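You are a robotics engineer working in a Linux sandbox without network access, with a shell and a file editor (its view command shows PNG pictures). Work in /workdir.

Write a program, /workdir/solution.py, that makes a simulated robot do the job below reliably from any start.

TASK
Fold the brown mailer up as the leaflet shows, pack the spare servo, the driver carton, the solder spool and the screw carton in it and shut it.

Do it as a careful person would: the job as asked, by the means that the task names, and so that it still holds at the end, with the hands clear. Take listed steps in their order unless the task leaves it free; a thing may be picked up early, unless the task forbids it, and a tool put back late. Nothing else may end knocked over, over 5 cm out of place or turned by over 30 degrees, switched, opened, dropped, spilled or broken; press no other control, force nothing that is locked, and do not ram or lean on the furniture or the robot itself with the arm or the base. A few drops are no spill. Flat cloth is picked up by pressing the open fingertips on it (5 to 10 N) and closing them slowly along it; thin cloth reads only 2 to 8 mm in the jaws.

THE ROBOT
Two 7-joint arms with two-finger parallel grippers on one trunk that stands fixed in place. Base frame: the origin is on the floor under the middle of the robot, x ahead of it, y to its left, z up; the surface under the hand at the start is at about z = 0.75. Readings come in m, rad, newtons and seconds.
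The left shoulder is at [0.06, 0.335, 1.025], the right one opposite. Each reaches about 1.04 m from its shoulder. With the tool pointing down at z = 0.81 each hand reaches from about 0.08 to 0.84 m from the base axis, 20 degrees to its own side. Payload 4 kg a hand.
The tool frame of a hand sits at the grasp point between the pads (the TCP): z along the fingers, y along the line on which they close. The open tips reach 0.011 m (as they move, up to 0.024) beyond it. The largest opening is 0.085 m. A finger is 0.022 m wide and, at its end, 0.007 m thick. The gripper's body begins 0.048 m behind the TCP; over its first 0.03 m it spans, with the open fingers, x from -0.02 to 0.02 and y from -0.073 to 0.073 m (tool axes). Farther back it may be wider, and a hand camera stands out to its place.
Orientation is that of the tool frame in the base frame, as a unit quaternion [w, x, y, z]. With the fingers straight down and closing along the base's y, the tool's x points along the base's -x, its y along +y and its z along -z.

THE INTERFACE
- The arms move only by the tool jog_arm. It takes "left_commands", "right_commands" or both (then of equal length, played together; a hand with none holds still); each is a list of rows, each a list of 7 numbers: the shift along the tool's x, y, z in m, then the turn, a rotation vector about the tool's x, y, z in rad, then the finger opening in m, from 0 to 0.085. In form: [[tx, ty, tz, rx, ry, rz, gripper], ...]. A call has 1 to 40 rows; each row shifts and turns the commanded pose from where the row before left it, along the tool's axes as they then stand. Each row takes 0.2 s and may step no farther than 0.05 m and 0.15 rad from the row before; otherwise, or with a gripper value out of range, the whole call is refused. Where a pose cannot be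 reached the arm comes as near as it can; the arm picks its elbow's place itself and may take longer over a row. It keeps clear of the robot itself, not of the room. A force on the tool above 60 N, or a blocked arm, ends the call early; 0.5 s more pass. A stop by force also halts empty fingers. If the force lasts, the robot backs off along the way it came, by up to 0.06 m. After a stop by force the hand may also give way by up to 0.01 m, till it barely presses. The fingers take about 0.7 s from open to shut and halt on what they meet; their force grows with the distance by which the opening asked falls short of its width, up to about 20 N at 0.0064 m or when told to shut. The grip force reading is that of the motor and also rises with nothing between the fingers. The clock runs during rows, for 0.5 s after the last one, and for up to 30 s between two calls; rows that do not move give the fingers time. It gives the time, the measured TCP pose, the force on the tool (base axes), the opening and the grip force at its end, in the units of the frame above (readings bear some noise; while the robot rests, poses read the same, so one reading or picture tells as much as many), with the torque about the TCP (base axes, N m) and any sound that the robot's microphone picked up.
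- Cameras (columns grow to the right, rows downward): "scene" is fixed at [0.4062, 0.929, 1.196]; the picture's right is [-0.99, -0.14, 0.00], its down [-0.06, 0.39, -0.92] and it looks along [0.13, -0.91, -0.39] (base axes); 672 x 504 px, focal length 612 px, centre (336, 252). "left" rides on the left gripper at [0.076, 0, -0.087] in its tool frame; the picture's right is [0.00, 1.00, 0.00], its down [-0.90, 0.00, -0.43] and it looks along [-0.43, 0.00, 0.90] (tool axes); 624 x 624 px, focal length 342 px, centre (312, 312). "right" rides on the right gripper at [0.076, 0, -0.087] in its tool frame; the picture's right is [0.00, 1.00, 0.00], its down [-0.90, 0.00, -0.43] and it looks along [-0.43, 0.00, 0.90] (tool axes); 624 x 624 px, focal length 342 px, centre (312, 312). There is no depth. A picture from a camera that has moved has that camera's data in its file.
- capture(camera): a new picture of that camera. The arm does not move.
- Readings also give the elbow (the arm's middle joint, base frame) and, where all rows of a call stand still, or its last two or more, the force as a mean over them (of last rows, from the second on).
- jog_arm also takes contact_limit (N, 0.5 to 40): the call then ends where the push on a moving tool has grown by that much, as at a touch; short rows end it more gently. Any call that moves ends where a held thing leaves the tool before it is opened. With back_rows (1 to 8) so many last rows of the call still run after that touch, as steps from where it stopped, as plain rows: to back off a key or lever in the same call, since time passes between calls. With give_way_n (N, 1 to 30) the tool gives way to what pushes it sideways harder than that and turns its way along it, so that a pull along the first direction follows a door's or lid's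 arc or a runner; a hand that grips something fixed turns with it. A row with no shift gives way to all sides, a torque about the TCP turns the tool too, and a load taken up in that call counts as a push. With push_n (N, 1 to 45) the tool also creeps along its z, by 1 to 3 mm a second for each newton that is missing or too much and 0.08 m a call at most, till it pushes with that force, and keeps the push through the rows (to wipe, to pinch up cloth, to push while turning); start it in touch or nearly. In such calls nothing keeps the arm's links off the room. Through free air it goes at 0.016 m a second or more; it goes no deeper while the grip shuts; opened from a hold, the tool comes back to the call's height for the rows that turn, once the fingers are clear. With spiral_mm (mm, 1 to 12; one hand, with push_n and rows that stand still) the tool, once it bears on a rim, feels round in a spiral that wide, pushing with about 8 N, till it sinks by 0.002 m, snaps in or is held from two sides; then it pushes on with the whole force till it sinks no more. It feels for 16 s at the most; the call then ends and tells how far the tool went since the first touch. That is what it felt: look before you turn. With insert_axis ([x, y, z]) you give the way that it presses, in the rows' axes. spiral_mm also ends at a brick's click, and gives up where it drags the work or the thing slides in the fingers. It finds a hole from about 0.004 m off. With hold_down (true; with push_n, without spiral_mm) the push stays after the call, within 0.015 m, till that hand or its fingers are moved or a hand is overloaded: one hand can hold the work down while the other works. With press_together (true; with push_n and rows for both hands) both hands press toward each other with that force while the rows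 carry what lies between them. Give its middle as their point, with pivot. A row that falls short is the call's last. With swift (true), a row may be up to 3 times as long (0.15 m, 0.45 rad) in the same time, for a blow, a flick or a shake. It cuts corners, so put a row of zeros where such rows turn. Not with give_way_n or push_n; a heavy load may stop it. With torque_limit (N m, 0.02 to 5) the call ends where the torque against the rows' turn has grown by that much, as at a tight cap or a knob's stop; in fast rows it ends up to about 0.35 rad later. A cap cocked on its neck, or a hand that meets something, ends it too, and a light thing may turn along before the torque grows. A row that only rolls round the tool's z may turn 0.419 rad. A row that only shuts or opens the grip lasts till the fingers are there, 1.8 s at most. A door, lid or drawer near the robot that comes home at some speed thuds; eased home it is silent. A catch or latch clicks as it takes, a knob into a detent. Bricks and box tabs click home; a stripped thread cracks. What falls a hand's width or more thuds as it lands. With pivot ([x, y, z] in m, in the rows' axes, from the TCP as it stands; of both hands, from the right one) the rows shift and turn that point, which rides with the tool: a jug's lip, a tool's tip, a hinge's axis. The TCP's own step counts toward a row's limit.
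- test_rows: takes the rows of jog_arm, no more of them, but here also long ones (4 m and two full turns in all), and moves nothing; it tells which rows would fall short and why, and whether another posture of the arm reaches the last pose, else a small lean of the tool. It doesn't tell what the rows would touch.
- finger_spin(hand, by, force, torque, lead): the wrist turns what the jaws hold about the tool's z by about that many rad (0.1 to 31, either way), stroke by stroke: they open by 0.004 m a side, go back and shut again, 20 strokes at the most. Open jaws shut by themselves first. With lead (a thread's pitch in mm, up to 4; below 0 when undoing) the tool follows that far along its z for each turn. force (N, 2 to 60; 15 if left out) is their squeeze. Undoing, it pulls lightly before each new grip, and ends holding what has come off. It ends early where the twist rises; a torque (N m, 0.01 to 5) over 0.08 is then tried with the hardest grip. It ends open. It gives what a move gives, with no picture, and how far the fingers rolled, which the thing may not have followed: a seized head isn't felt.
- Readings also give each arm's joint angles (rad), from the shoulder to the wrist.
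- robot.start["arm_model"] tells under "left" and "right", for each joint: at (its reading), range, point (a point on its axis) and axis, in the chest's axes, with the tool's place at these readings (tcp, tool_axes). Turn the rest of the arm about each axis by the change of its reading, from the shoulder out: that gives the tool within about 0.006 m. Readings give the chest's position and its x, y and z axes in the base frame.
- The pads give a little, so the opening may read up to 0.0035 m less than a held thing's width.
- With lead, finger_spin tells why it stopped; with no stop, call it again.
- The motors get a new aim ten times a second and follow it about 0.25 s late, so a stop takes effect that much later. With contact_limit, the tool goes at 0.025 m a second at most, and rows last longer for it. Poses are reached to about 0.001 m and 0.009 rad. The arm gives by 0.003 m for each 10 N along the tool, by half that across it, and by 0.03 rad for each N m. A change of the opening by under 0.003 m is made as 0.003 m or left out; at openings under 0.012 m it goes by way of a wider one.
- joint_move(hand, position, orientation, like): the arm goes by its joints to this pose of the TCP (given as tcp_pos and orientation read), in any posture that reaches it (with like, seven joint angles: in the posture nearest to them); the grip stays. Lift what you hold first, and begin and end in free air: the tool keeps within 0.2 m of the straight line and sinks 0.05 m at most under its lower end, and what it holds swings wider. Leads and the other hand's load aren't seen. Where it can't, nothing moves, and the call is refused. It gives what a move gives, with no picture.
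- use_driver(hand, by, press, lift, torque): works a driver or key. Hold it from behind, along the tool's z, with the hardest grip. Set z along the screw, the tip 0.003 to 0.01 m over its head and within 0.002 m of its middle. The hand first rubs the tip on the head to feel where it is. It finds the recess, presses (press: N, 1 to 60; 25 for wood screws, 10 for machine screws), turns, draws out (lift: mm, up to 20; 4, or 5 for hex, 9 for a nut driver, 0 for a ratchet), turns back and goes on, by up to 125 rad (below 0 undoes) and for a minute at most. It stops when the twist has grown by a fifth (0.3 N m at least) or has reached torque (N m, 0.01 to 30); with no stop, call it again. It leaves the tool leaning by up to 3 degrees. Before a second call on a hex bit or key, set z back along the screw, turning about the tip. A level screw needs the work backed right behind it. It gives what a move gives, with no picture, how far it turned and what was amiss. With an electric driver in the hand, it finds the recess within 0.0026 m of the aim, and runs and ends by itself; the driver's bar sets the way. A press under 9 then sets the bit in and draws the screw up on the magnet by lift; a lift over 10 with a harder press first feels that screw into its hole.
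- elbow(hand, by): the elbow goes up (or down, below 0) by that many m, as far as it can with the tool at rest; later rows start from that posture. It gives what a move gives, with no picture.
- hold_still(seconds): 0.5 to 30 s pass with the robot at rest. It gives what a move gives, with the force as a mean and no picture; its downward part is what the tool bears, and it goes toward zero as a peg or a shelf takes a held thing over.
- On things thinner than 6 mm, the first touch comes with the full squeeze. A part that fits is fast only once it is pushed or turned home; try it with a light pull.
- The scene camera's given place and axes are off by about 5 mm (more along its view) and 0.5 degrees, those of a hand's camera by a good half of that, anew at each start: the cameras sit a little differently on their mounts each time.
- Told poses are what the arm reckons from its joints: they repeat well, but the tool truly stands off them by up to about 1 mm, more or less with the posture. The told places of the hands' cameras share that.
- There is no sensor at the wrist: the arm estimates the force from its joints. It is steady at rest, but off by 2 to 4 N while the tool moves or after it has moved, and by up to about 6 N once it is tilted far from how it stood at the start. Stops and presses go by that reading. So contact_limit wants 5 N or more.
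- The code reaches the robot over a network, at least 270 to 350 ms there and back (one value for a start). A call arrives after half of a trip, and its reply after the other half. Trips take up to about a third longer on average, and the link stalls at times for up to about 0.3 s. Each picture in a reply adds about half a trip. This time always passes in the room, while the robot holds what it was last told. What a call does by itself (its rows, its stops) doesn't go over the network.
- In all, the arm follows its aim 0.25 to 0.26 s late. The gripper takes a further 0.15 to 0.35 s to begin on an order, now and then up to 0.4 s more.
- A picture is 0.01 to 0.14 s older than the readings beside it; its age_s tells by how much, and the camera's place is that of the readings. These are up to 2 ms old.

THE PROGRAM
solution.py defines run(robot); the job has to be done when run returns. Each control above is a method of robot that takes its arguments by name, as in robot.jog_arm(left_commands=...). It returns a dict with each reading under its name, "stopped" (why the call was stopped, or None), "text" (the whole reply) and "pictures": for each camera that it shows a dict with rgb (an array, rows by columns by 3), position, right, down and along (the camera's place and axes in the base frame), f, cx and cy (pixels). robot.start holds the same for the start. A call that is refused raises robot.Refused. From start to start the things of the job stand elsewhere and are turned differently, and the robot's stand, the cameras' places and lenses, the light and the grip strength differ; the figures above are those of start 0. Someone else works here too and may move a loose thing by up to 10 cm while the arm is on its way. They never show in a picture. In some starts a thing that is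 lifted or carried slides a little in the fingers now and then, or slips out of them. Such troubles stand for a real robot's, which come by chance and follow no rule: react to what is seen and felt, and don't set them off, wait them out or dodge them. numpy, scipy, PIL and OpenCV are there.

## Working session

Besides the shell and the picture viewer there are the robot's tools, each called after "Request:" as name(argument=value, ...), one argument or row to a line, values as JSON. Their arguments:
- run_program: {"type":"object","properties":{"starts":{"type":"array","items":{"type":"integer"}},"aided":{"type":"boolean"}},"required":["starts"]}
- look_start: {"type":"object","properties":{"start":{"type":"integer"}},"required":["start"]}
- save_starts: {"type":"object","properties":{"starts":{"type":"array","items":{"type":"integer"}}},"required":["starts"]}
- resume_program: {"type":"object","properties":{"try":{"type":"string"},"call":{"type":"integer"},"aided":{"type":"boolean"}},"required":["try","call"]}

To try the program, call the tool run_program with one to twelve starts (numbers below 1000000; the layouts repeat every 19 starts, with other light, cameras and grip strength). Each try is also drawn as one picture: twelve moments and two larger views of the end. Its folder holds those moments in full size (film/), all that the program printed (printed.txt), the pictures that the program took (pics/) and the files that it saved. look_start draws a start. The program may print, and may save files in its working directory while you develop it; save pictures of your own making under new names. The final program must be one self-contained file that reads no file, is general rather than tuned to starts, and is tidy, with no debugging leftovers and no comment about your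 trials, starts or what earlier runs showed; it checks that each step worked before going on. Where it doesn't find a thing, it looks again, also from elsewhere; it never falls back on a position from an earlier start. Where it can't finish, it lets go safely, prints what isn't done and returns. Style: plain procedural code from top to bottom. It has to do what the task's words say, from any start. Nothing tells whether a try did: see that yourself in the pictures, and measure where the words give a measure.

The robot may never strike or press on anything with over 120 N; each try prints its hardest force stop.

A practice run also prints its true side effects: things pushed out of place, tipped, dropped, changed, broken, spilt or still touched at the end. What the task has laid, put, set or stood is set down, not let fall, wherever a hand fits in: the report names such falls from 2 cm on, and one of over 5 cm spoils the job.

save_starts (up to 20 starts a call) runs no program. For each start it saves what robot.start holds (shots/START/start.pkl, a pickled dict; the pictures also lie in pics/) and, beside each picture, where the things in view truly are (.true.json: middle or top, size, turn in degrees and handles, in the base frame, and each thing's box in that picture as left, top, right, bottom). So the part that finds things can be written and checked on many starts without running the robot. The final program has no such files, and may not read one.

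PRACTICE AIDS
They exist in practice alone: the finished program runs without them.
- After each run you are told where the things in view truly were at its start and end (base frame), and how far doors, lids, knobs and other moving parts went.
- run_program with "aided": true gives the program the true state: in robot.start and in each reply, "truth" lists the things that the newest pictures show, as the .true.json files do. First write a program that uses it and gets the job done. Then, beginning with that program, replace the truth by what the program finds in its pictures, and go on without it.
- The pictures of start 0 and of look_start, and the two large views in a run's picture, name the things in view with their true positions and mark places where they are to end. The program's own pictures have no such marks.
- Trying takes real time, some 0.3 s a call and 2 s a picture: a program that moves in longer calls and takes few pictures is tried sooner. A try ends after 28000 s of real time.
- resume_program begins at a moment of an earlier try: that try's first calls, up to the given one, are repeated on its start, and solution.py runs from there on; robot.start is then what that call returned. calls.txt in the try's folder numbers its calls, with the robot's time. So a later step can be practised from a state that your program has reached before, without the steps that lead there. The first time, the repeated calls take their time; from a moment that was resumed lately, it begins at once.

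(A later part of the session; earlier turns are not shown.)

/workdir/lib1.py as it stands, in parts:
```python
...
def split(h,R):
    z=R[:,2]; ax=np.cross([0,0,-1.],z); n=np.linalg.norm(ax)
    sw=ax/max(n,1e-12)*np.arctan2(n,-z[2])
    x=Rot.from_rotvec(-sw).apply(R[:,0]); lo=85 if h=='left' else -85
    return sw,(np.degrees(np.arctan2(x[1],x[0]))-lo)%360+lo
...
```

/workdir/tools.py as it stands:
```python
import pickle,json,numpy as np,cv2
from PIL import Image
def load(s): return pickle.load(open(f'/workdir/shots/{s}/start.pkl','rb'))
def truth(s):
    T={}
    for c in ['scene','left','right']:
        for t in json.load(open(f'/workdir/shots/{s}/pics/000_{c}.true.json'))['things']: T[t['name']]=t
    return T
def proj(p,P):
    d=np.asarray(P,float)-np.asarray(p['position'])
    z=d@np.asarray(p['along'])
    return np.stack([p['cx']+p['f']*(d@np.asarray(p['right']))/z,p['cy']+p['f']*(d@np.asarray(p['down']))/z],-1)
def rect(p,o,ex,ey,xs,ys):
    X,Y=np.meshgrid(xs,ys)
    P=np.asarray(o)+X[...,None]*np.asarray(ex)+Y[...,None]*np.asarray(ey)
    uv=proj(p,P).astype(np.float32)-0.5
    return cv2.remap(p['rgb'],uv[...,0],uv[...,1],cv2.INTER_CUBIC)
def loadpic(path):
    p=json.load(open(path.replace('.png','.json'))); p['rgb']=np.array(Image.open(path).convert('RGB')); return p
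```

View /workdir/v/a.png

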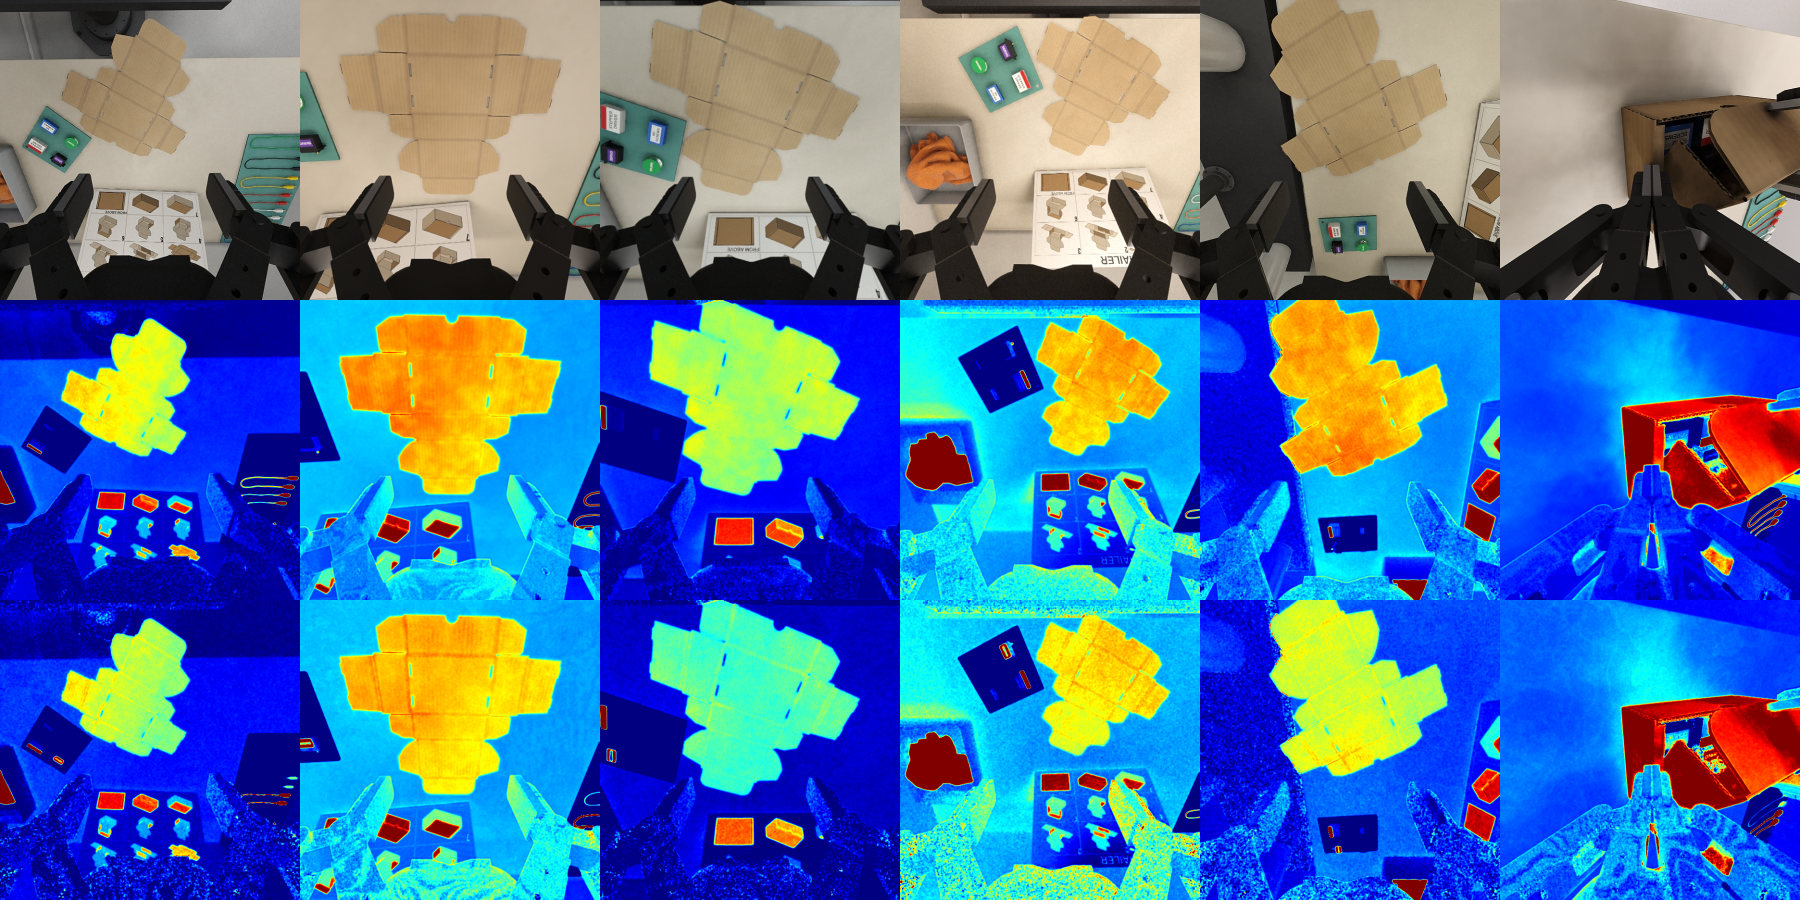

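```bash
mkdir -p /workdir/src; cd /workdir/src; cat > a_head.py <<'EOF'
"""Fold the brown mailer, pack four spares in it and shut it.

Lengths are in mm and angles in degrees. The mailer's own frame has u along its
long side, v toward the lid and z up; it is worked on with the lid away from the robot.
"""
import re

import cv2
import numpy as np
from scipy.optimize import least_squares
from scipy.sparse import csr_matrix
from scipy.sparse.csgraph import dijkstra
from scipy.spatial.transform import Rotation

TABLE = 750.0
UP = np.array([0.0, 0.0, 1.0])
HANDS = ('left', 'right')

S = {}          # robot, newest reply, commanded poses, camera corrections, table map
BOX = {}        # the mailer: x, y, yaw and the angle of each crease


# ---------------------------------------------------------------- geometry

def sincos(deg):
    return np.sin(np.radians(deg)), np.cos(np.radians(deg))


def rot(axis, deg):
    x, y, z = np.asarray(axis, float) / np.linalg.norm(axis)
    k = np.array([[0, -z, y], [z, 0, -x], [-y, x, 0]])
    s, c = sincos(deg)
    return np.eye(3) + s * k + (1 - c) * k @ k


def frame(z, x):
    z = np.asarray(z, float) / np.linalg.norm(z)
    x = np.asarray(x, float) - z * (z @ x)
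    x /= np.linalg.norm(x)
    return np.column_stack([x, np.cross(z, x), z])


def wrap(deg):
    return (deg + 180) % 360 - 180


def box_frame(box=BOX):
    return np.array([box['x'], box['y'], TABLE]), rot(UP, box['yaw'])


# ---------------------------------------------------------------- the blank

def mirrored(points, su, sv=1):
    return np.array(points, float) * (su, sv)


def both_halves(points):
    return np.vstack([mirrored(points, 1), mirrored(points, -1)[::-1]])


def blank_panels():
    """Each panel's parent, a point on its crease, the crease's axis and the flat outline."""
    ear = [(80, 57.5), (127, 57.5), (131, 60), (131, 95), (105, 109), (80, 110)]
    wing = [(72, 115), (85, 119), (97, 127), (106, 137), (122, 163), (122, 195), (72, 212)]
    inner = [(148, 51), (205.6, 49), (205.6, 37), (209, 37), (209, 20), (205.6, 20)]
    panels = {
        'base': (None, None, None, both_halves([(83, -54), (83, 54)])),
        'front': ('base', (0, -54), (-1, 0),
                  both_halves([(4, -102), (10, -107), (11, -112), (81.5, -112), (81.5, -54)])),
        'back': ('base', (0, 54), (1, 0), both_halves([(81.5, 54), (81.5, 112)])),
        'lid': ('back', (0, 112), (1, 0), both_halves([(73.5, 112), (73.5, 217)])),
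        'flap': ('lid', (0, 217), (1, 0),
                 both_halves([(68, 217), (68, 252), (65.5, 262), (58, 269.5), (48, 272)])),
    }
    for side in (-1, 1):
        axis = (0, -side)
        panels['front ear', side] = ('front', (side * 80, 0), axis, mirrored(ear, side, -1))
        panels['back ear', side] = ('back', (side * 80, 0), axis, mirrored(ear, side))
        panels['outer', side] = ('base', (side * 83, 0), axis,
                                 mirrored([(83, -55.5), (141, -55.5), (141, 55.5), (83, 55.5)], side))
        panels['top', side] = (('outer', side), (side * 141, 0), axis,
                               mirrored([(141, -51), (148, -51), (148, 51), (141, 51)], side))
        panels['inner', side] = (('top', side), (side * 148, 0), axis,
                                 np.vstack([mirrored(inner, side), mirrored(inner, side, -1)[::-1]]))
        panels['wing', side] = ('lid', (side * 72, 0), axis, mirrored(wing, side))
    return panels


def along_outline(outline, pitch):
    """Points along a closed outline, and the outline's direction at each."""
    points, ways = [], []
    for a, b in zip(outline, np.roll(outline, -1, 0)):
        length = np.linalg.norm(b - a)
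        n = int(round(length / pitch))
        points += [a + (b - a) * (k + 0.5) / n for k in range(n)]
        ways += [(b - a) / length] * n
    return np.array(points), np.array(ways)


def slab(outline, z0, z1):
    """Corners, rim points and points a little farther along the rim of an upright prism."""
    points, ways = along_outline(outline, 6)
    return [np.vstack([np.c_[p, np.full(len(p), z)] for z in (z0, z1)])
            for p in (np.asarray(outline, float), points, points + ways)]


PANELS = blank_panels()
SLABS = {name: slab(panel[3], 0, 3) for name, panel in PANELS.items()}


def mailer_shape(box):
    """The slabs of all panels in the base frame."""
    origin, axes = box_frame(box)
    placed = {'base': (axes, origin)}
    for name, (parent, point, axis, _) in list(PANELS.items())[1:]:
        R, t = placed[parent]
        p, turn = np.array([*point, 1.5]), rot((*axis, 0), box.get(name, 0))
        placed[name] = (R @ turn, t + R @ (p - turn @ p))
    return [[part @ R.T + t for part in SLABS[name]] for name, (R, t) in placed.items()]

EOF
cat > b_vis.py <<'EOF'

# ---------------------------------------------------------------- seeing

def make_view(hand, picture):
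    """A hand camera's picture with its pose; 'warmth' is high on card and low on the table."""
    rgb = cv2.GaussianBlur(picture['rgb'].astype(np.float32), (0, 0), 0.7)
    return {'hand': hand, 'rgb': rgb, 'warmth': np.log(rgb[..., 0] + 4) - np.log(rgb[..., 2] + 4),
            'place': 1000 * np.array(picture['position']),
            'axes': np.column_stack([picture['right'], picture['down'], picture['along']]),
            'f': picture['f'], 'centre': np.array([picture['cx'], picture['cy']]) - 0.5}


def mark_card(view):
    """Adds how much each pixel looks like card, and where a black gripper hides the scene."""
    view['card'] = np.clip((view['warmth'] - S['table warmth'][view['hand']] - 0.03) / 0.24, 0, 1)
    view['hidden'] = ((view['rgb'].max(2) < 62) & (view['card'] < 0.9)).astype(np.float32)
    return view


def camera_pose(view, mounts=None):
    mount = (mounts or S['mounts'])[view['hand']]
    return (view['place'] + view['axes'] @ mount[:3],
            view['axes'] @ Rotation.from_rotvec(mount[3:], degrees=True).as_matrix())


def project(view, points, mounts=None):
    place, axes = camera_pose(view, mounts)
    local = (points - place) @ axes
    return view['centre'] + view['f'] * local[..., :2] / np.maximum(local[..., 2:], 20)


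def sample(image, pixels, outside=0):
    flat = pixels.reshape(-1, pixels.shape[-2], 2).astype(np.float32)
    values = cv2.remap(image, flat, None, cv2.INTER_LINEAR, borderValue=(outside,) * 3)
    return values.reshape(pixels.shape[:-1] + image.shape[2:])


def silhouette(view, shape, scale=1):
    mask = np.zeros([scale * n for n in view['warmth'].shape], np.uint8)
    for corners, _, _ in shape:
        pixels = np.int32(np.round(((project(view, corners) + 0.5) * scale - 0.5) * 8))
        low, high = np.split(pixels, 2)
        sides = np.stack([low, np.roll(low, 1, 0), np.roll(high, 1, 0), high], 1)
        for face in (low, high, *sides):
            cv2.fillPoly(mask, [face], 1, shift=3)
    return mask


def rim_points(shape):
    return np.vstack([part[1] for part in shape])


def contour(view, shape):
    """The rim points that lie on the silhouette: their indices, pixels and outward normals."""
    pixels = project(view, rim_points(shape))
    way = project(view, np.vstack([part[2] for part in shape])) - pixels
    normal = way[:, ::-1] * (1, -1) / (np.linalg.norm(way, axis=1, keepdims=True) + 1e-9)
    mask = silhouette(view, shape, 2)

    def clear(sign):
        probe = pixels[:, None] + sign * normal[:, None] * np.array([0.9, 2.5, 5])[:, None]
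        return sample(mask, 2 * probe + 0.5, outside=1).max(1) == 0

    ahead, behind = clear(1), clear(-1)
    index = np.flatnonzero(ahead != behind)
    return index, pixels[index], normal[index] * np.where(ahead[index], 1, -1)[:, None]


def edge_matches(view, shape, reach, image):
    """Where the picture's edges cross the contour's normals, and which contour points are in sight."""
    index, pixels, normal = contour(view, shape)
    if len(index) == 0:
        return index, pixels, normal, index
    steps = np.arange(-reach - 2.5, reach + 2.6, 0.5)
    probe = pixels[:, None] + normal[:, None] * steps[:, None]
    across = normal[:, None, ::-1] * (1.2, -1.2)
    profile = sum(sample(view[image], probe + k * across) for k in (-1, 0, 1)) / 3
    kernel = np.array([1, 1, 1, 1, 1, 0, -1, -1, -1, -1, -1]) / 5
    fall = np.lib.stride_tricks.sliding_window_view(profile, 11, 1) @ kernel
    best = np.clip(fall.argmax(1), 1, fall.shape[1] - 2)
    a, b, c = (fall[np.arange(len(best)), best + k] for k in (-1, 0, 1))
    offset = steps[best + 5] + 0.25 * np.clip((a - c) / np.minimum(a - 2 * b + c, -1e-6), -2, 2)
    target = pixels + normal * offset[:, None]
    beside = target[:, None] + normal[:, None] * np.array([-3, 3])[:, None]
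    in_sight = sample(view['hidden'], beside, outside=1).max(1) < 0.5
    found = in_sight & (b > 0.4) & (b >= np.maximum(a, c))
    return index[found], target[found], normal[found], index[in_sight]


def refine(views, state, free, shape_of=mailer_shape, image='card', reaches=(9, 4, 2.5), calibrate=False):
    """Fits the free entries of a state (name: expected spread) to the edges in the views.

    With calibrate, the cameras' mounts are fitted too. Returns the share of the contour that fits.
    """
    names = list(free)
    prior = np.r_[[state[n] for n in names], np.zeros(12 * calibrate)]
    spread = np.r_[[free[n] for n in names], [3, 3, 3, 0.4, 0.4, 0.4] * 2 * calibrate]
    x = np.r_[prior[:len(names)], *[S['mounts'][h] for h in HANDS if calibrate]]

    def unpack(x):
        mounts = dict(zip(HANDS, x[-12:].reshape(2, 6))) if calibrate else S['mounts']
        return {**state, **dict(zip(names, x))}, mounts

    def misfit(x):
        trial, mounts = unpack(x)
        points = rim_points(shape_of(trial))
        return np.concatenate([((project(view, points[i], mounts) - target) * normal).sum(1)
                               for view, (i, target, normal, _) in zip(views, matches)]
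                              + [2 * (x - prior) / spread])

    for reach in reaches:
        shape = shape_of(state)
        matches = [edge_matches(view, shape, reach, image) for view in views]
        x = least_squares(misfit, x, loss='cauchy', f_scale=reach / 3, x_scale=spread,
                          diff_step=None, max_nfev=12).x
        fitted, S['mounts'] = unpack(x)
        state.update(fitted)
    S['dbg'] = misfit(x)[:-len(x)], matches
    return (np.abs(misfit(x)[:-len(x)]) < 1.5).sum() / max(30, sum(len(m[3]) for m in matches))


def search(views, box, span, turn, pitch=6):
    """Moves the mailer to where, within a span and a turn, its contour parts card from table best."""
    shape = mailer_shape(box)
    origin = box_frame(box)[0]
    steps = np.arange(-span, span + 1, pitch)
    shifts = np.stack(np.meshgrid(steps, steps, [0]), -1).reshape(-1, 1, 3)
    turns = np.arange(-turn, turn + 1, 3)
    score = np.zeros((len(turns), len(shifts)))
    for view in views:
        index, _, normal = contour(view, shape)
        every = max(1, len(index) // 80)
        points, normal = rim_points(shape)[index[::every]], normal[::every]
        place, axes = camera_pose(view)
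        outward = 7 * normal @ axes[:, :2].T
        card = np.where(view['hidden'] > 0, 0, view['card'] - 0.5).astype(np.float32)
        for k, angle in enumerate(turns if len(index) else ()):
            for sign in (-1, 1):
                moved = (points + sign * outward - origin) @ rot(UP, angle).T + origin + shifts
                score[k] -= sign * sample(card, project(view, moved)).sum(1)
    k, n = np.unravel_index(score.argmax(), score.shape)
    box.update(x=box['x'] + shifts[n, 0, 0], y=box['y'] + shifts[n, 0, 1], yaw=wrap(box['yaw'] + turns[k]))


def top_view(view, image, xs, ys, z=TABLE):
    """An image laid flat on the table: rows follow xs, columns ys."""
    grid = np.stack(np.meshgrid(xs, ys, [z], indexing='ij'), -1)[:, :, 0]
    return sample(image, project(view, grid))

EOF
cat > ../v/t.py <<'EOF'
import sys,time; sys.path.insert(0,'/workdir')
from tools import loadpic
import glob,json,pickle
exec(open('src/a_head.py').read()); exec(open('src/b_vis.py').read())
np.set_printoptions(suppress=True,precision=2,linewidth=200)
out={}
for s in (0,5,7,10,13,14):
    t0=time.time()
    b=json.load(open(f'runs/041_start{s}/truth.json'))['brown mailer']
    fs=sorted(glob.glob(f'runs/041_start{s}/pics/*.png'))[3:]
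    V=[make_view(f.split('_')[-1][:-4],loadpic(f)) for f in fs]
    S['mounts']={h:np.zeros(6) for h in HANDS}; S['table warmth']={}
    xs,ys=np.arange(300,620,4.),np.arange(-300,440,4.)
    for v in V[:2]: S['table warmth'][v['hand']]=np.percentile(top_view(v,v['warmth'],xs,ys),35)
    for v in V: mark_card(v)
    xs,ys=np.arange(160,720,4.),np.arange(-300,560,4.)
    m=cv2.morphologyEx(np.uint8(top_view(V[0],V[0]['card'],xs,ys)>.5),cv2.MORPH_OPEN,np.ones((5,5)))
    n,l,st,cen=cv2.connectedComponentsWithStats(m); k=1+st[1:,4].argmax()
    box=dict(x=160+4*cen[k,1],y=-300+4*cen[k,0],yaw=0)
    search(V[:2],box,80,180); t1=time.time()
    q0=refine(V[:2],box,dict(x=20,y=20,yaw=10)); b0=dict(box)
    q=refine(V,box,dict(x=20,y=20,yaw=10),calibrate=True,reaches=(12,5,2.5,2.5))
    e=lambda b1:np.array([b1['x']-1000*b['centre'][0],b1['y']-1000*b['centre'][1],wrap(b1['yaw']-b['yaw'])])
    print(s,e(b0),round(q0,2),e(box),round(q,2),S['mounts']['left'],S['mounts']['right'],'rms',np.median(np.abs(S['dbg'][0])).round(2),'mean',np.median(S['dbg'][0]).round(2),round(t1-t0,1),round(time.time()-t1,1))
    out[s]=(S['dbg'],box,dict(S['mounts']))
pickle.dump(out,open('v/cal.pkl','wb'))
EOF
cd ..; python3 v/t.py
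```

```text
0 [-6.67  2.27  0.12] 0.55 [-0.66 -0.05 -0.12] 0.87 [-0.02  3.39 -3.51 -0.   -0.02  0.49] [ 1.94  3.1  -0.35 -0.22 -0.4   0.28] rms 0.43 mean -0.04 2.0 0.6
5 [-3.22 -0.29  0.29] 0.61 [-1.16 -0.41  0.65] 0.94 [-0.04  2.37 -4.1   0.07  0.07  0.17] [ 1.54 -3.2  -1.28 -0.8   0.02 -0.17] rms 0.42 mean -0.0 1.6 0.4
7 [ 1.36  0.17 -0.23] 0.6 [-0.42  0.23 -0.45] 0.87 [ 2.39  2.02 -4.92  0.14 -0.38  0.01] [-1.49 -0.09 -7.87  0.07  0.18  0.08] rms 0.59 mean -0.12 1.5 0.6
10 [-2.17  1.66 -0.61] 0.53 [-0.81  0.7  -0.48] 0.87 [-4.03 -1.79  0.75 -0.22  0.2  -0.06] [ 0.26  0.13 -4.47  0.52 -0.43 -0.13] rms 0.58 mean -0.03 1.4 0.5
13 [ 2.24  0.24 -0.08] 0.93 [ 0.97 -0.3  -0.06] 0.89 [-0.86 -2.29 -0.99 -0.18  0.05 -0.02] [ 2.32 -2.53  0.76 -0.03 -0.13 -0.19] rms 0.43 mean -0.07 1.4 0.4
14 [0.92 1.66 0.26] 0.74 [-1.17 -0.31  0.5 ] 0.87 [-0.18 -0.81 -2.15  0.03 -0.14 -0.28] [-1.13  0.02 -5.58 -0.15  0.29 -0.12] rms 0.44 mean 0.04 1.5 0.6
```

```bash
cd /workdir; cat >> v/t.py <<'EOF'
flat=rim_points(mailer_shape(dict(x=0,y=0,yaw=0)))
from collections import defaultdict
D=defaultdict(list)
for s,((r,ms),box,mo) in out.items():
    k=0
    for j,(i,t,n,_) in enumerate(ms):
        rr=r[k:k+len(i)]; k+=len(i)
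        if j<2: continue
        for a,b in zip(i,rr): D[(round(abs(flat[a,0])),round(flat[a,1]) if flat[a,1]>0 or abs(flat[a,1])>100 or 1 else 0)].append(-b)
W=np.full((1300,800,3),255,np.uint8)
for (u,v),r in D.items():
    if len(r)<8: continue
    m=np.median(r); p=(int(u*3+20),int((285-v)*3.2))
    cv2.circle(W,p,2,(0,0,0),-1)
    if (u+v)%2==0 or abs(m)>.7: cv2.putText(W,f'{m:.1f}',(p[0]+4,p[1]+(4 if (u//6)%2 else 16)),0,.42,(200,0,0) if m>0 else (0,0,200),1)
from PIL import Image; Image.fromarray(W).save('v/a.png')
EOF
python3 v/t.py >/dev/null
```

```text
(no output)
```

View /workdir/v/a.png

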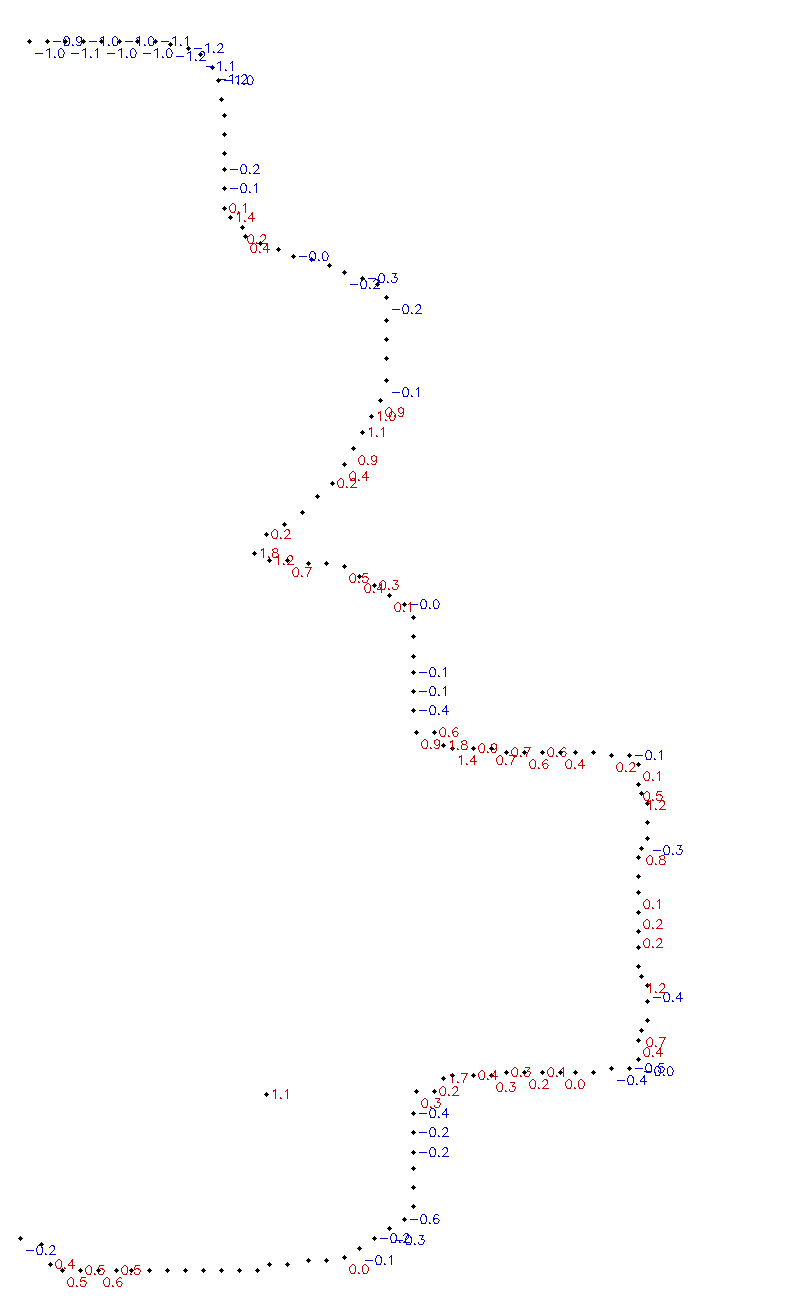

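```bash
cd /workdir; python3 - <<'EOF'
s=open('src/a_head.py').read()
s=s.replace("(106, 137), (122, 163)","(107, 137), (116, 151), (122, 164)").replace("inner = [(148, 51), (205.6, 49)","inner = [(148, 52), (205.6, 49)").replace("(68, 252), (65.5, 262), (58, 269.5), (48, 272)","(68, 251), (65, 261), (57.5, 268.2), (48, 270.7)").replace("[(141, -51), (148, -51), (148, 51), (141, 51)]","[(141, -53), (148, -53), (148, 53), (141, 53)]")
open('src/a_head.py','w').write(s)
t=open('v/t.py').read()
t=t[:t.index("pickle.dump")]
t=t.replace("    q=refine(V,box,dict(x=20,y=20,yaw=10),calibrate=True,reaches=(12,5,2.5,2.5))","""    def sh(b):
        o=box_frame(b)[0]; return [[(p-o)*[b['k'],b['k'],1]+o+[0,0,b['z']] for p in part] for part in mailer_shape(b)]
    box.update(k=1,z=0)
    q=refine(V,box,dict(x=20,y=20,yaw=10,k=.05,z=float(sys.argv[1])),shape_of=sh,calibrate=True,reaches=(12,5,2.5,2.5)); print('k',round(box['k'],4),'z',round(box['z'],2),end=' ')""")
open('v/t2.py','w').write(t)
EOF
python3 v/t2.py 0.01; python3 v/t2.py 5; grep -n "edge" runs/018*/printed.txt runs/02*/printed.txt | head
```

```text
k 0.9901 z 0.0 0 [-6.46  2.33  0.07] 0.59 [-1.03  0.27  0.03] 0.94 [ 0.65  2.79  0.1   0.04 -0.07  0.34] [ 0.4   2.09  3.12 -0.23 -0.14  0.19] rms 0.35 mean -0.04 1.9 0.7
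k 0.9902 z -0.0 5 [-3.48 -0.33  0.4 ] 0.61 [-0.6  -0.34  0.53] 0.97 [-0.22  0.64 -0.66 -0.04  0.05  0.32] [ 0.66 -2.87  2.46 -0.62  0.14  0.01] rms 0.32 mean 0.04 1.7 0.7
k 0.9964 z -0.0 7 [ 1.54  0.08 -0.19] 0.63 [-0.16  0.04 -0.5 ] 0.9 [ 2.69  1.46 -3.41  0.13 -0.46  0.07] [-1.1   0.06 -6.71  0.14  0.15  0.11] rms 0.46 mean -0.04 1.6 0.8
k 0.9886 z 0.0 10 [-2.12  1.68 -0.59] 0.52 [-0.29  0.24 -0.31] 0.94 [-3.   -1.85  4.67 -0.08  0.06 -0.28] [-0.25 -0.77 -0.51  0.54 -0.31 -0.22] rms 0.45 mean -0.04 1.6 0.7
k 0.995 z 0.0 13 [ 2.12  0.24 -0.11] 0.96 [ 0.84 -0.03 -0.05] 0.94 [-1.16 -2.09  0.89 -0.08  0.09 -0.05] [ 0.98 -2.84  2.64  0.    0.08 -0.16] rms 0.37 mean -0.02 1.5 0.6
k 0.9913 z 0.0 14 [0.97 1.63 0.28] 0.76 [-0.52 -0.18  0.4 ] 0.9 [-0.28 -1.97  0.91 -0.03 -0.16 -0.19] [-2.29  0.92 -2.02  0.07  0.42  0.08] rms 0.39 mean 0.04 1.7 0.9
k 0.99 z 3.15 0 [-6.46  2.33  0.07] 0.59 [-1.04  0.26  0.03] 0.94 [ 0.69  4.14 -2.69  0.04 -0.08  0.35] [ 0.36  3.55  0.36 -0.21 -0.14  0.2 ] rms 0.35 mean -0.04 1.9 0.7
k 0.9902 z -0.41 5 [-3.48 -0.33  0.4 ] 0.61 [-0.6  -0.34  0.53] 0.96 [-0.23  0.46 -0.29 -0.04  0.06  0.31] [ 0.64 -3.06  2.84 -0.62  0.15  0.01] rms 0.32 mean 0.04 1.7 0.7
k 0.9964 z -3.88 7 [ 1.54  0.08 -0.19] 0.63 [-0.17  0.06 -0.51] 0.9 [ 2.6  -0.13  0.06  0.14 -0.45  0.08] [-1.06 -1.55 -3.23  0.15  0.14  0.12] rms 0.47 mean -0.04 1.7 0.8
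k 0.9886 z 1.2 10 [-2.12  1.68 -0.59] 0.52 [-0.29  0.24 -0.31] 0.94 [-3.01 -1.32  3.61 -0.08  0.06 -0.28] [-0.25 -0.28 -1.58  0.53 -0.31 -0.22] rms 0.45 mean -0.04 1.7 0.8
k 0.9948 z 3.13 13 [ 2.12  0.24 -0.11] 0.96 [ 0.82 -0.03 -0.05] 0.94 [-1.1  -0.77 -1.84 -0.08  0.09 -0.05] [ 0.94 -1.47 -0.09  0.01  0.08 -0.16] rms 0.37 mean -0.03 1.5 0.7
k 0.9899 z 119.86 14 [0.97 1.63 0.28] 0.76 [-0.03 -0.33  0.36] 0.93 [   0.93   48.93 -106.61   -0.14   -0.33   -0.22] [  -1.96   52.97 -109.35    0.11    0.4     0.11] rms 0.39 mean 0.03 1.6 0.9
runs/018_start16/printed.txt:7:  edge 0.04963805735276594
runs/018_start16/printed.txt:14:  edge -1.4321694947013839
runs/020_start16/printed.txt:3:  edge -2.8569837467011894
runs/021_start16/printed.txt:3:  edge -2.961642438088859
runs/022_start16/printed.txt:11:  edge -3.205065055355419
runs/024_start16/printed.txt:3:  edge -2.8797259067502807
runs/028_start16/printed.txt:10:  edge -3.436026209039568
```

```bash
cd /workdir; cat > v/t3.py <<'EOF'
import sys; sys.path.insert(0,'/workdir')
from tools import *
import glob
from collections import defaultdict
D=defaultdict(list); Z={}
Ts=[truth(s) for s in range(19)]+[json.load(open(f)) for f in glob.glob('runs/041*/truth.json')]
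for T in Ts:
    b=T['brown mailer']; a=np.radians(b['yaw']); c=np.array(b['centre'][:2])
    for n,t in T.items():
        if n.startswith('brown mailer ') and 'centre' in t:
            d=(np.array(t['centre'][:2])-c)*1000; D[n.replace('left ','').replace('right ','')].append(np.abs([d@[np.cos(a),np.sin(a)],d@[-np.sin(a),np.cos(a)]])); Z[n.replace('left ','').replace('right ','')]=t.get('size')
for n,v in D.items(): print(n,len(v),np.round(np.mean(v,0),2),Z[n])
print(b)
EOF
python3 v/t3.py
```

```text
brown mailer inner wall 15 [176.68   0.88] None
brown mailer back wall 24 [ 0.4  83.19] None
brown mailer front ear 16 [103.55  81.55] None
brown mailer wall top 29 [145.     0.76] None
brown mailer back ear 41 [103.67  81.7 ] None
brown mailer lid 20 [  0.9  164.49] None
brown mailer outer wall 39 [112.48   0.63] None
brown mailer lid wing 29 [ 93.22 165.08] None
brown mailer front wall 16 [ 0.47 82.71] None
brown mailer tuck flap 6 [  1.13 242.04] None
{'name': 'brown mailer', 'centre': [0.35, 0.163, 0.751], 'size': [0.166, 0.108, 0.003], 'yaw': 28.0, 'tilt': 0, 'foot_top_z': [0.75, 0.753]}
```

```bash
cd /workdir; python3 - <<'EOF'
s=open('src/a_head.py').read()
s=s.replace("(68, 251), (65, 261), (57.5, 268.2), (48, 270.7)","(68, 248.5), (65.3, 258.5), (58, 265.8), (48, 268.5)")
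open('src/a_head.py','w').write(s)
s=open('src/b_vis.py').read()
s=s.replace("np.zeros(12 * calibrate)","np.zeros(14 * calibrate)").replace("[3, 3, 3, 0.4, 0.4, 0.4] * 2","[3, 3, 3, 0.4, 0.4, 0.4, 1] * 2").replace("x[-12:].reshape(2, 6)","x[-14:].reshape(2, 7)").replace("mount[3:]","mount[3:6]")
s=s.replace("""((project(view, points[i], mounts) - target) * normal).sum(1)
""","""((project(view, points[i], mounts) - target) * normal).sum(1)
                               + mounts[view['hand']][6]
""")
open('src/b_vis.py','w').write(s)
EOF
sed -i 's/np.zeros(6)/np.zeros(7)/' v/t.py v/t2.py; python3 v/t2.py 0.01; python3 v/t.py
```

```text
k 0.9906 z 0.0 0 [-6.56  2.16  0.08] 0.61 [-1.08  0.3   0.05] 0.93 [ 0.96  2.4   0.09 -0.01 -0.11  0.32  0.09] [ 0.22  1.79  2.93 -0.27 -0.11  0.18  0.07] rms 0.37 mean 0.01 1.7 0.8
k 0.9932 z -0.0 5 [-3.34 -0.28  0.38] 0.65 [-0.65 -0.22  0.38] 0.97 [-0.28  1.12 -1.13  0.02  0.03  0.45 -0.11] [ 0.85 -0.8   2.45 -0.3   0.07  0.13 -0.13] rms 0.36 mean 0.03 1.6 0.6
k 0.9979 z -0.0 7 [ 1.74 -0.01 -0.21] 0.66 [-0.19  0.06 -0.54] 0.9 [ 2.25  1.85 -4.35  0.15 -0.41  0.12  0.17] [-0.86  0.79 -6.25  0.27  0.11  0.13 -0.11] rms 0.5 mean -0.0 1.5 0.8
k 0.9907 z 0.0 10 [-2.02  1.63 -0.57] 0.53 [-0.23  0.3  -0.36] 0.94 [-3.23 -2.18  4.5  -0.12  0.09 -0.24 -0.03] [ 0.07 -0.33 -0.56  0.61 -0.36 -0.18 -0.03] rms 0.46 mean -0.0 1.6 0.7
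k 0.9961 z 0.0 13 [ 2.05  0.35 -0.12] 0.96 [ 0.75  0.09 -0.07] 0.93 [-0.56 -2.55  1.83 -0.09  0.02 -0.09 -0.19] [ 0.82 -3.09  2.38 -0.03  0.09 -0.16  0.06] rms 0.42 mean -0.0 1.5 0.7
k 0.9936 z 0.0 14 [1.02 1.69 0.27] 0.77 [-0.18 -0.01  0.34] 0.91 [-1.13 -1.9   1.88 -0.   -0.08 -0.11 -0.37] [-1.68  2.37 -2.02  0.22  0.35  0.1  -0.13] rms 0.44 mean 0.01 1.6 0.9
0 [-6.56  2.16  0.08] 0.61 [-0.77  0.06 -0.06] 0.92 [ 0.7   2.82 -3.04 -0.06 -0.09  0.42 -0.1 ] [ 1.59  2.48  0.42 -0.26 -0.33  0.21 -0.27] rms 0.41 mean 0.01 1.8 0.5
5 [-3.34 -0.28  0.38] 0.65 [-0.99 -0.22  0.38] 0.97 [-0.29  1.9  -3.31  0.05  0.03  0.45 -0.22] [ 1.57 -0.33  0.63 -0.29 -0.05  0.09 -0.4 ] rms 0.36 mean 0.02 1.7 0.5
7 [ 1.74 -0.01 -0.21] 0.66 [-0.2   0.22 -0.53] 0.9 [ 1.74  1.78 -5.04  0.12 -0.34  0.13  0.13] [-0.85  0.77 -6.56  0.26  0.11  0.13 -0.21] rms 0.5 mean 0.01 1.5 0.6
10 [-2.02  1.63 -0.57] 0.53 [-0.67  0.49 -0.38] 0.93 [-4.22 -1.82  2.02 -0.15  0.24 -0.16 -0.39] [ 0.55  0.15 -3.51  0.57 -0.45 -0.19 -0.22] rms 0.5 mean -0.02 1.5 0.5
13 [ 2.05  0.35 -0.12] 0.96 [ 0.79 -0.07 -0.08] 0.93 [-0.64 -2.53  0.55 -0.14  0.02 -0.07 -0.28] [ 1.4  -2.92  1.56 -0.03  0.   -0.18 -0.14] rms 0.42 mean -0.0 1.4 0.5
14 [1.02 1.69 0.27] 0.77 [-0.49 -0.02  0.32] 0.91 [-1.08 -1.24 -0.19  0.02 -0.09 -0.09 -0.48] [-0.78  3.03 -3.6   0.27  0.22  0.06 -0.4 ] rms 0.46 mean 0.01 1.5 0.5
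```

View /workdir/v/a.png

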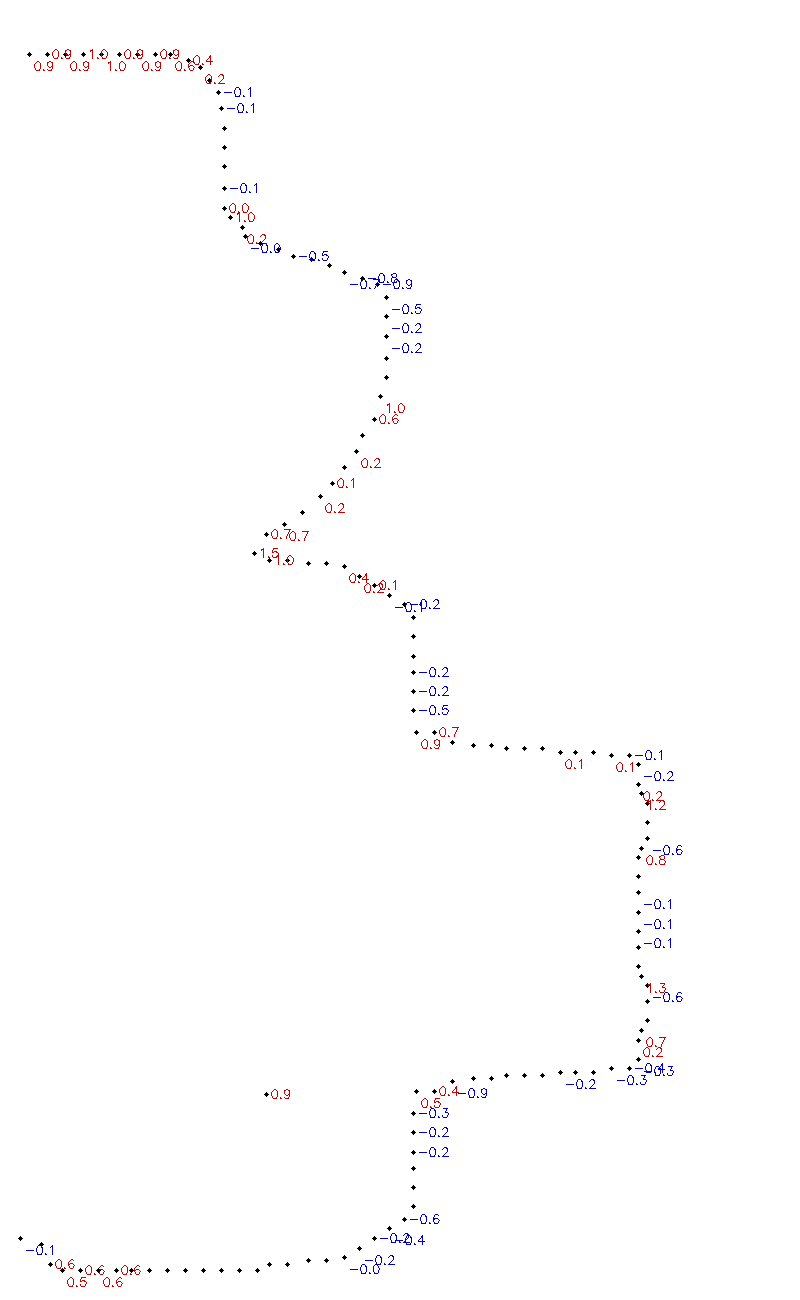

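```bash
cd /workdir; python3 - <<'EOF'
s=open('src/a_head.py').read()
s=s.replace("(68, 248.5), (65.3, 258.5), (58, 265.8), (48, 268.5)","(68, 249), (65.3, 259.2), (58, 266.6), (48, 269.5)").replace("(122, 164), (122, 195)","(121.7, 166), (121.7, 194)")
open('src/a_head.py','w').write(s)
s=open('src/b_vis.py').read()
s=s.replace("""                               + mounts[view['hand']][6]
""","")
open('src/b_vis.py','w').write(s)
for tag,expr in (('k1',"(1+0.02*m[6]*((local[...,:2]/local[...,2:])**2).sum(-1,keepdims=True))"),('f',"(1+0.02*m[6])")):
    t=s.replace("    return view['centre'] + view['f'] *","    m=(mounts or S['mounts'])[view['hand']]\n    return view['centre'] + "+expr+"*view['f'] *")
    open(f'v/b_{tag}.py','w').write(t)
    open(f'v/t_{tag}.py','w').write(open('v/t2.py').read().replace('src/b_vis.py',f'v/b_{tag}.py'))
EOF
python3 v/t_k1.py 0.01 & python3 v/t_f.py 0.01 > v/o.txt; wait; cat v/o.txt
```

```text
k 0.9916 z 0.0 0 [-6.49  2.27  0.08] 0.6 [-1.06  0.33  0.05] 0.95 [ 0.86  2.61 -0.58  0.01 -0.09  0.32  0.15] [ 0.37  1.65  3.08 -0.3  -0.13  0.17 -0.06] rms 0.35 mean -0.01 3.1 3.6
k 0.9909 z -0.0 5 [-3.44 -0.35  0.39] 0.65 [-0.49 -0.22  0.42] 0.97 [-0.42  0.83 -0.47 -0.01  0.05  0.42  0.02] [ 0.42 -1.07  2.46 -0.34  0.15  0.12  0.13] rms 0.32 mean 0.05 3.0 1.2
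k 0.9976 z -0.0 7 [ 1.66 -0.01 -0.19] 0.67 [-0.13  0.01 -0.51] 0.91 [ 2.58  1.69 -2.96  0.17 -0.44  0.09 -0.07] [-0.93  0.57 -6.57  0.22  0.12  0.11  0.04] rms 0.47 mean -0.0 2.7 2.1
k 0.9903 z 0.0 10 [-2.08  1.68 -0.58] 0.52 [-0.2   0.32 -0.36] 0.94 [-3.24 -2.37  4.64 -0.15  0.09 -0.23 -0.03] [-0.17 -0.42 -0.68  0.59 -0.33 -0.19  0.04] rms 0.4 mean 0.01 2.9 4.6
k 0.9961 z 0.0 13 [ 2.09  0.38 -0.12] 0.97 [ 0.77  0.1  -0.01] 0.95 [-1.06 -2.29  1.14 -0.09  0.1  -0.11  0.01] [ 0.46 -3.39  2.82 -0.06  0.16 -0.18  0.01] rms 0.39 mean -0.0 2.2 0.7
k 0.9933 z 0.0 14 [0.98 1.68 0.28] 0.78 [-0.48 -0.09  0.32] 0.91 [-0.42 -1.55  0.51  0.02 -0.16 -0.12  0.06] [-1.6   2.04 -1.82  0.21  0.31  0.11 -0.12] rms 0.41 mean 0.05 2.4 1.0
k 0.9917 z 0.0 0 [-6.49  2.27  0.08] 0.6 [-1.    0.35  0.11] 0.95 [ 0.85  2.49  0.39 -0.01 -0.08  0.26 -0.08] [-0.24  1.43  1.29 -0.33 -0.03  0.14  0.22] rms 0.36 mean -0.0 1.8 1.2
k 0.9916 z 0.0 5 [-3.44 -0.35  0.39] 0.65 [-0.53 -0.11  0.27] 0.97 [-0.42  0.68  0.27 -0.04  0.02  0.56 -0.14] [ 1.77 -0.54  5.54 -0.26 -0.07  0.2  -0.44] rms 0.32 mean 0.04 1.6 1.9
k 0.9973 z -0.0 7 [ 1.66 -0.01 -0.19] 0.67 [-0.09  0.09 -0.6 ] 0.9 [ 2.85  1.18 -2.45  0.1  -0.5   0.16 -0.09] [-0.06  0.74 -3.74  0.26 -0.01  0.17 -0.36] rms 0.45 mean -0.01 1.7 1.5
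k 0.9906 z 0.0 10 [-2.08  1.68 -0.58] 0.52 [-0.26  0.27 -0.34] 0.94 [-3.45 -2.32  5.29 -0.15  0.13 -0.24 -0.14] [ 0.36 -0.92  1.14  0.52 -0.4  -0.22 -0.27] rms 0.4 mean -0.01 1.8 1.2
k 0.9963 z 0.0 13 [ 2.09  0.38 -0.12] 0.97 [0.81 0.1  0.02] 0.95 [-1.22 -2.43  2.07 -0.11  0.13 -0.13 -0.14] [ 0.2  -3.63  1.93 -0.1   0.2  -0.2   0.12] rms 0.38 mean -0.0 1.6 1.6
k 0.9925 z 0.0 14 [0.98 1.68 0.28] 0.78 [-0.49 -0.    0.23] 0.91 [-0.36 -1.81  1.43 -0.   -0.19 -0.04 -0.07] [-1.55  2.77 -0.39  0.35  0.28  0.19 -0.21] rms 0.41 mean 0.04 1.7 5.2
```

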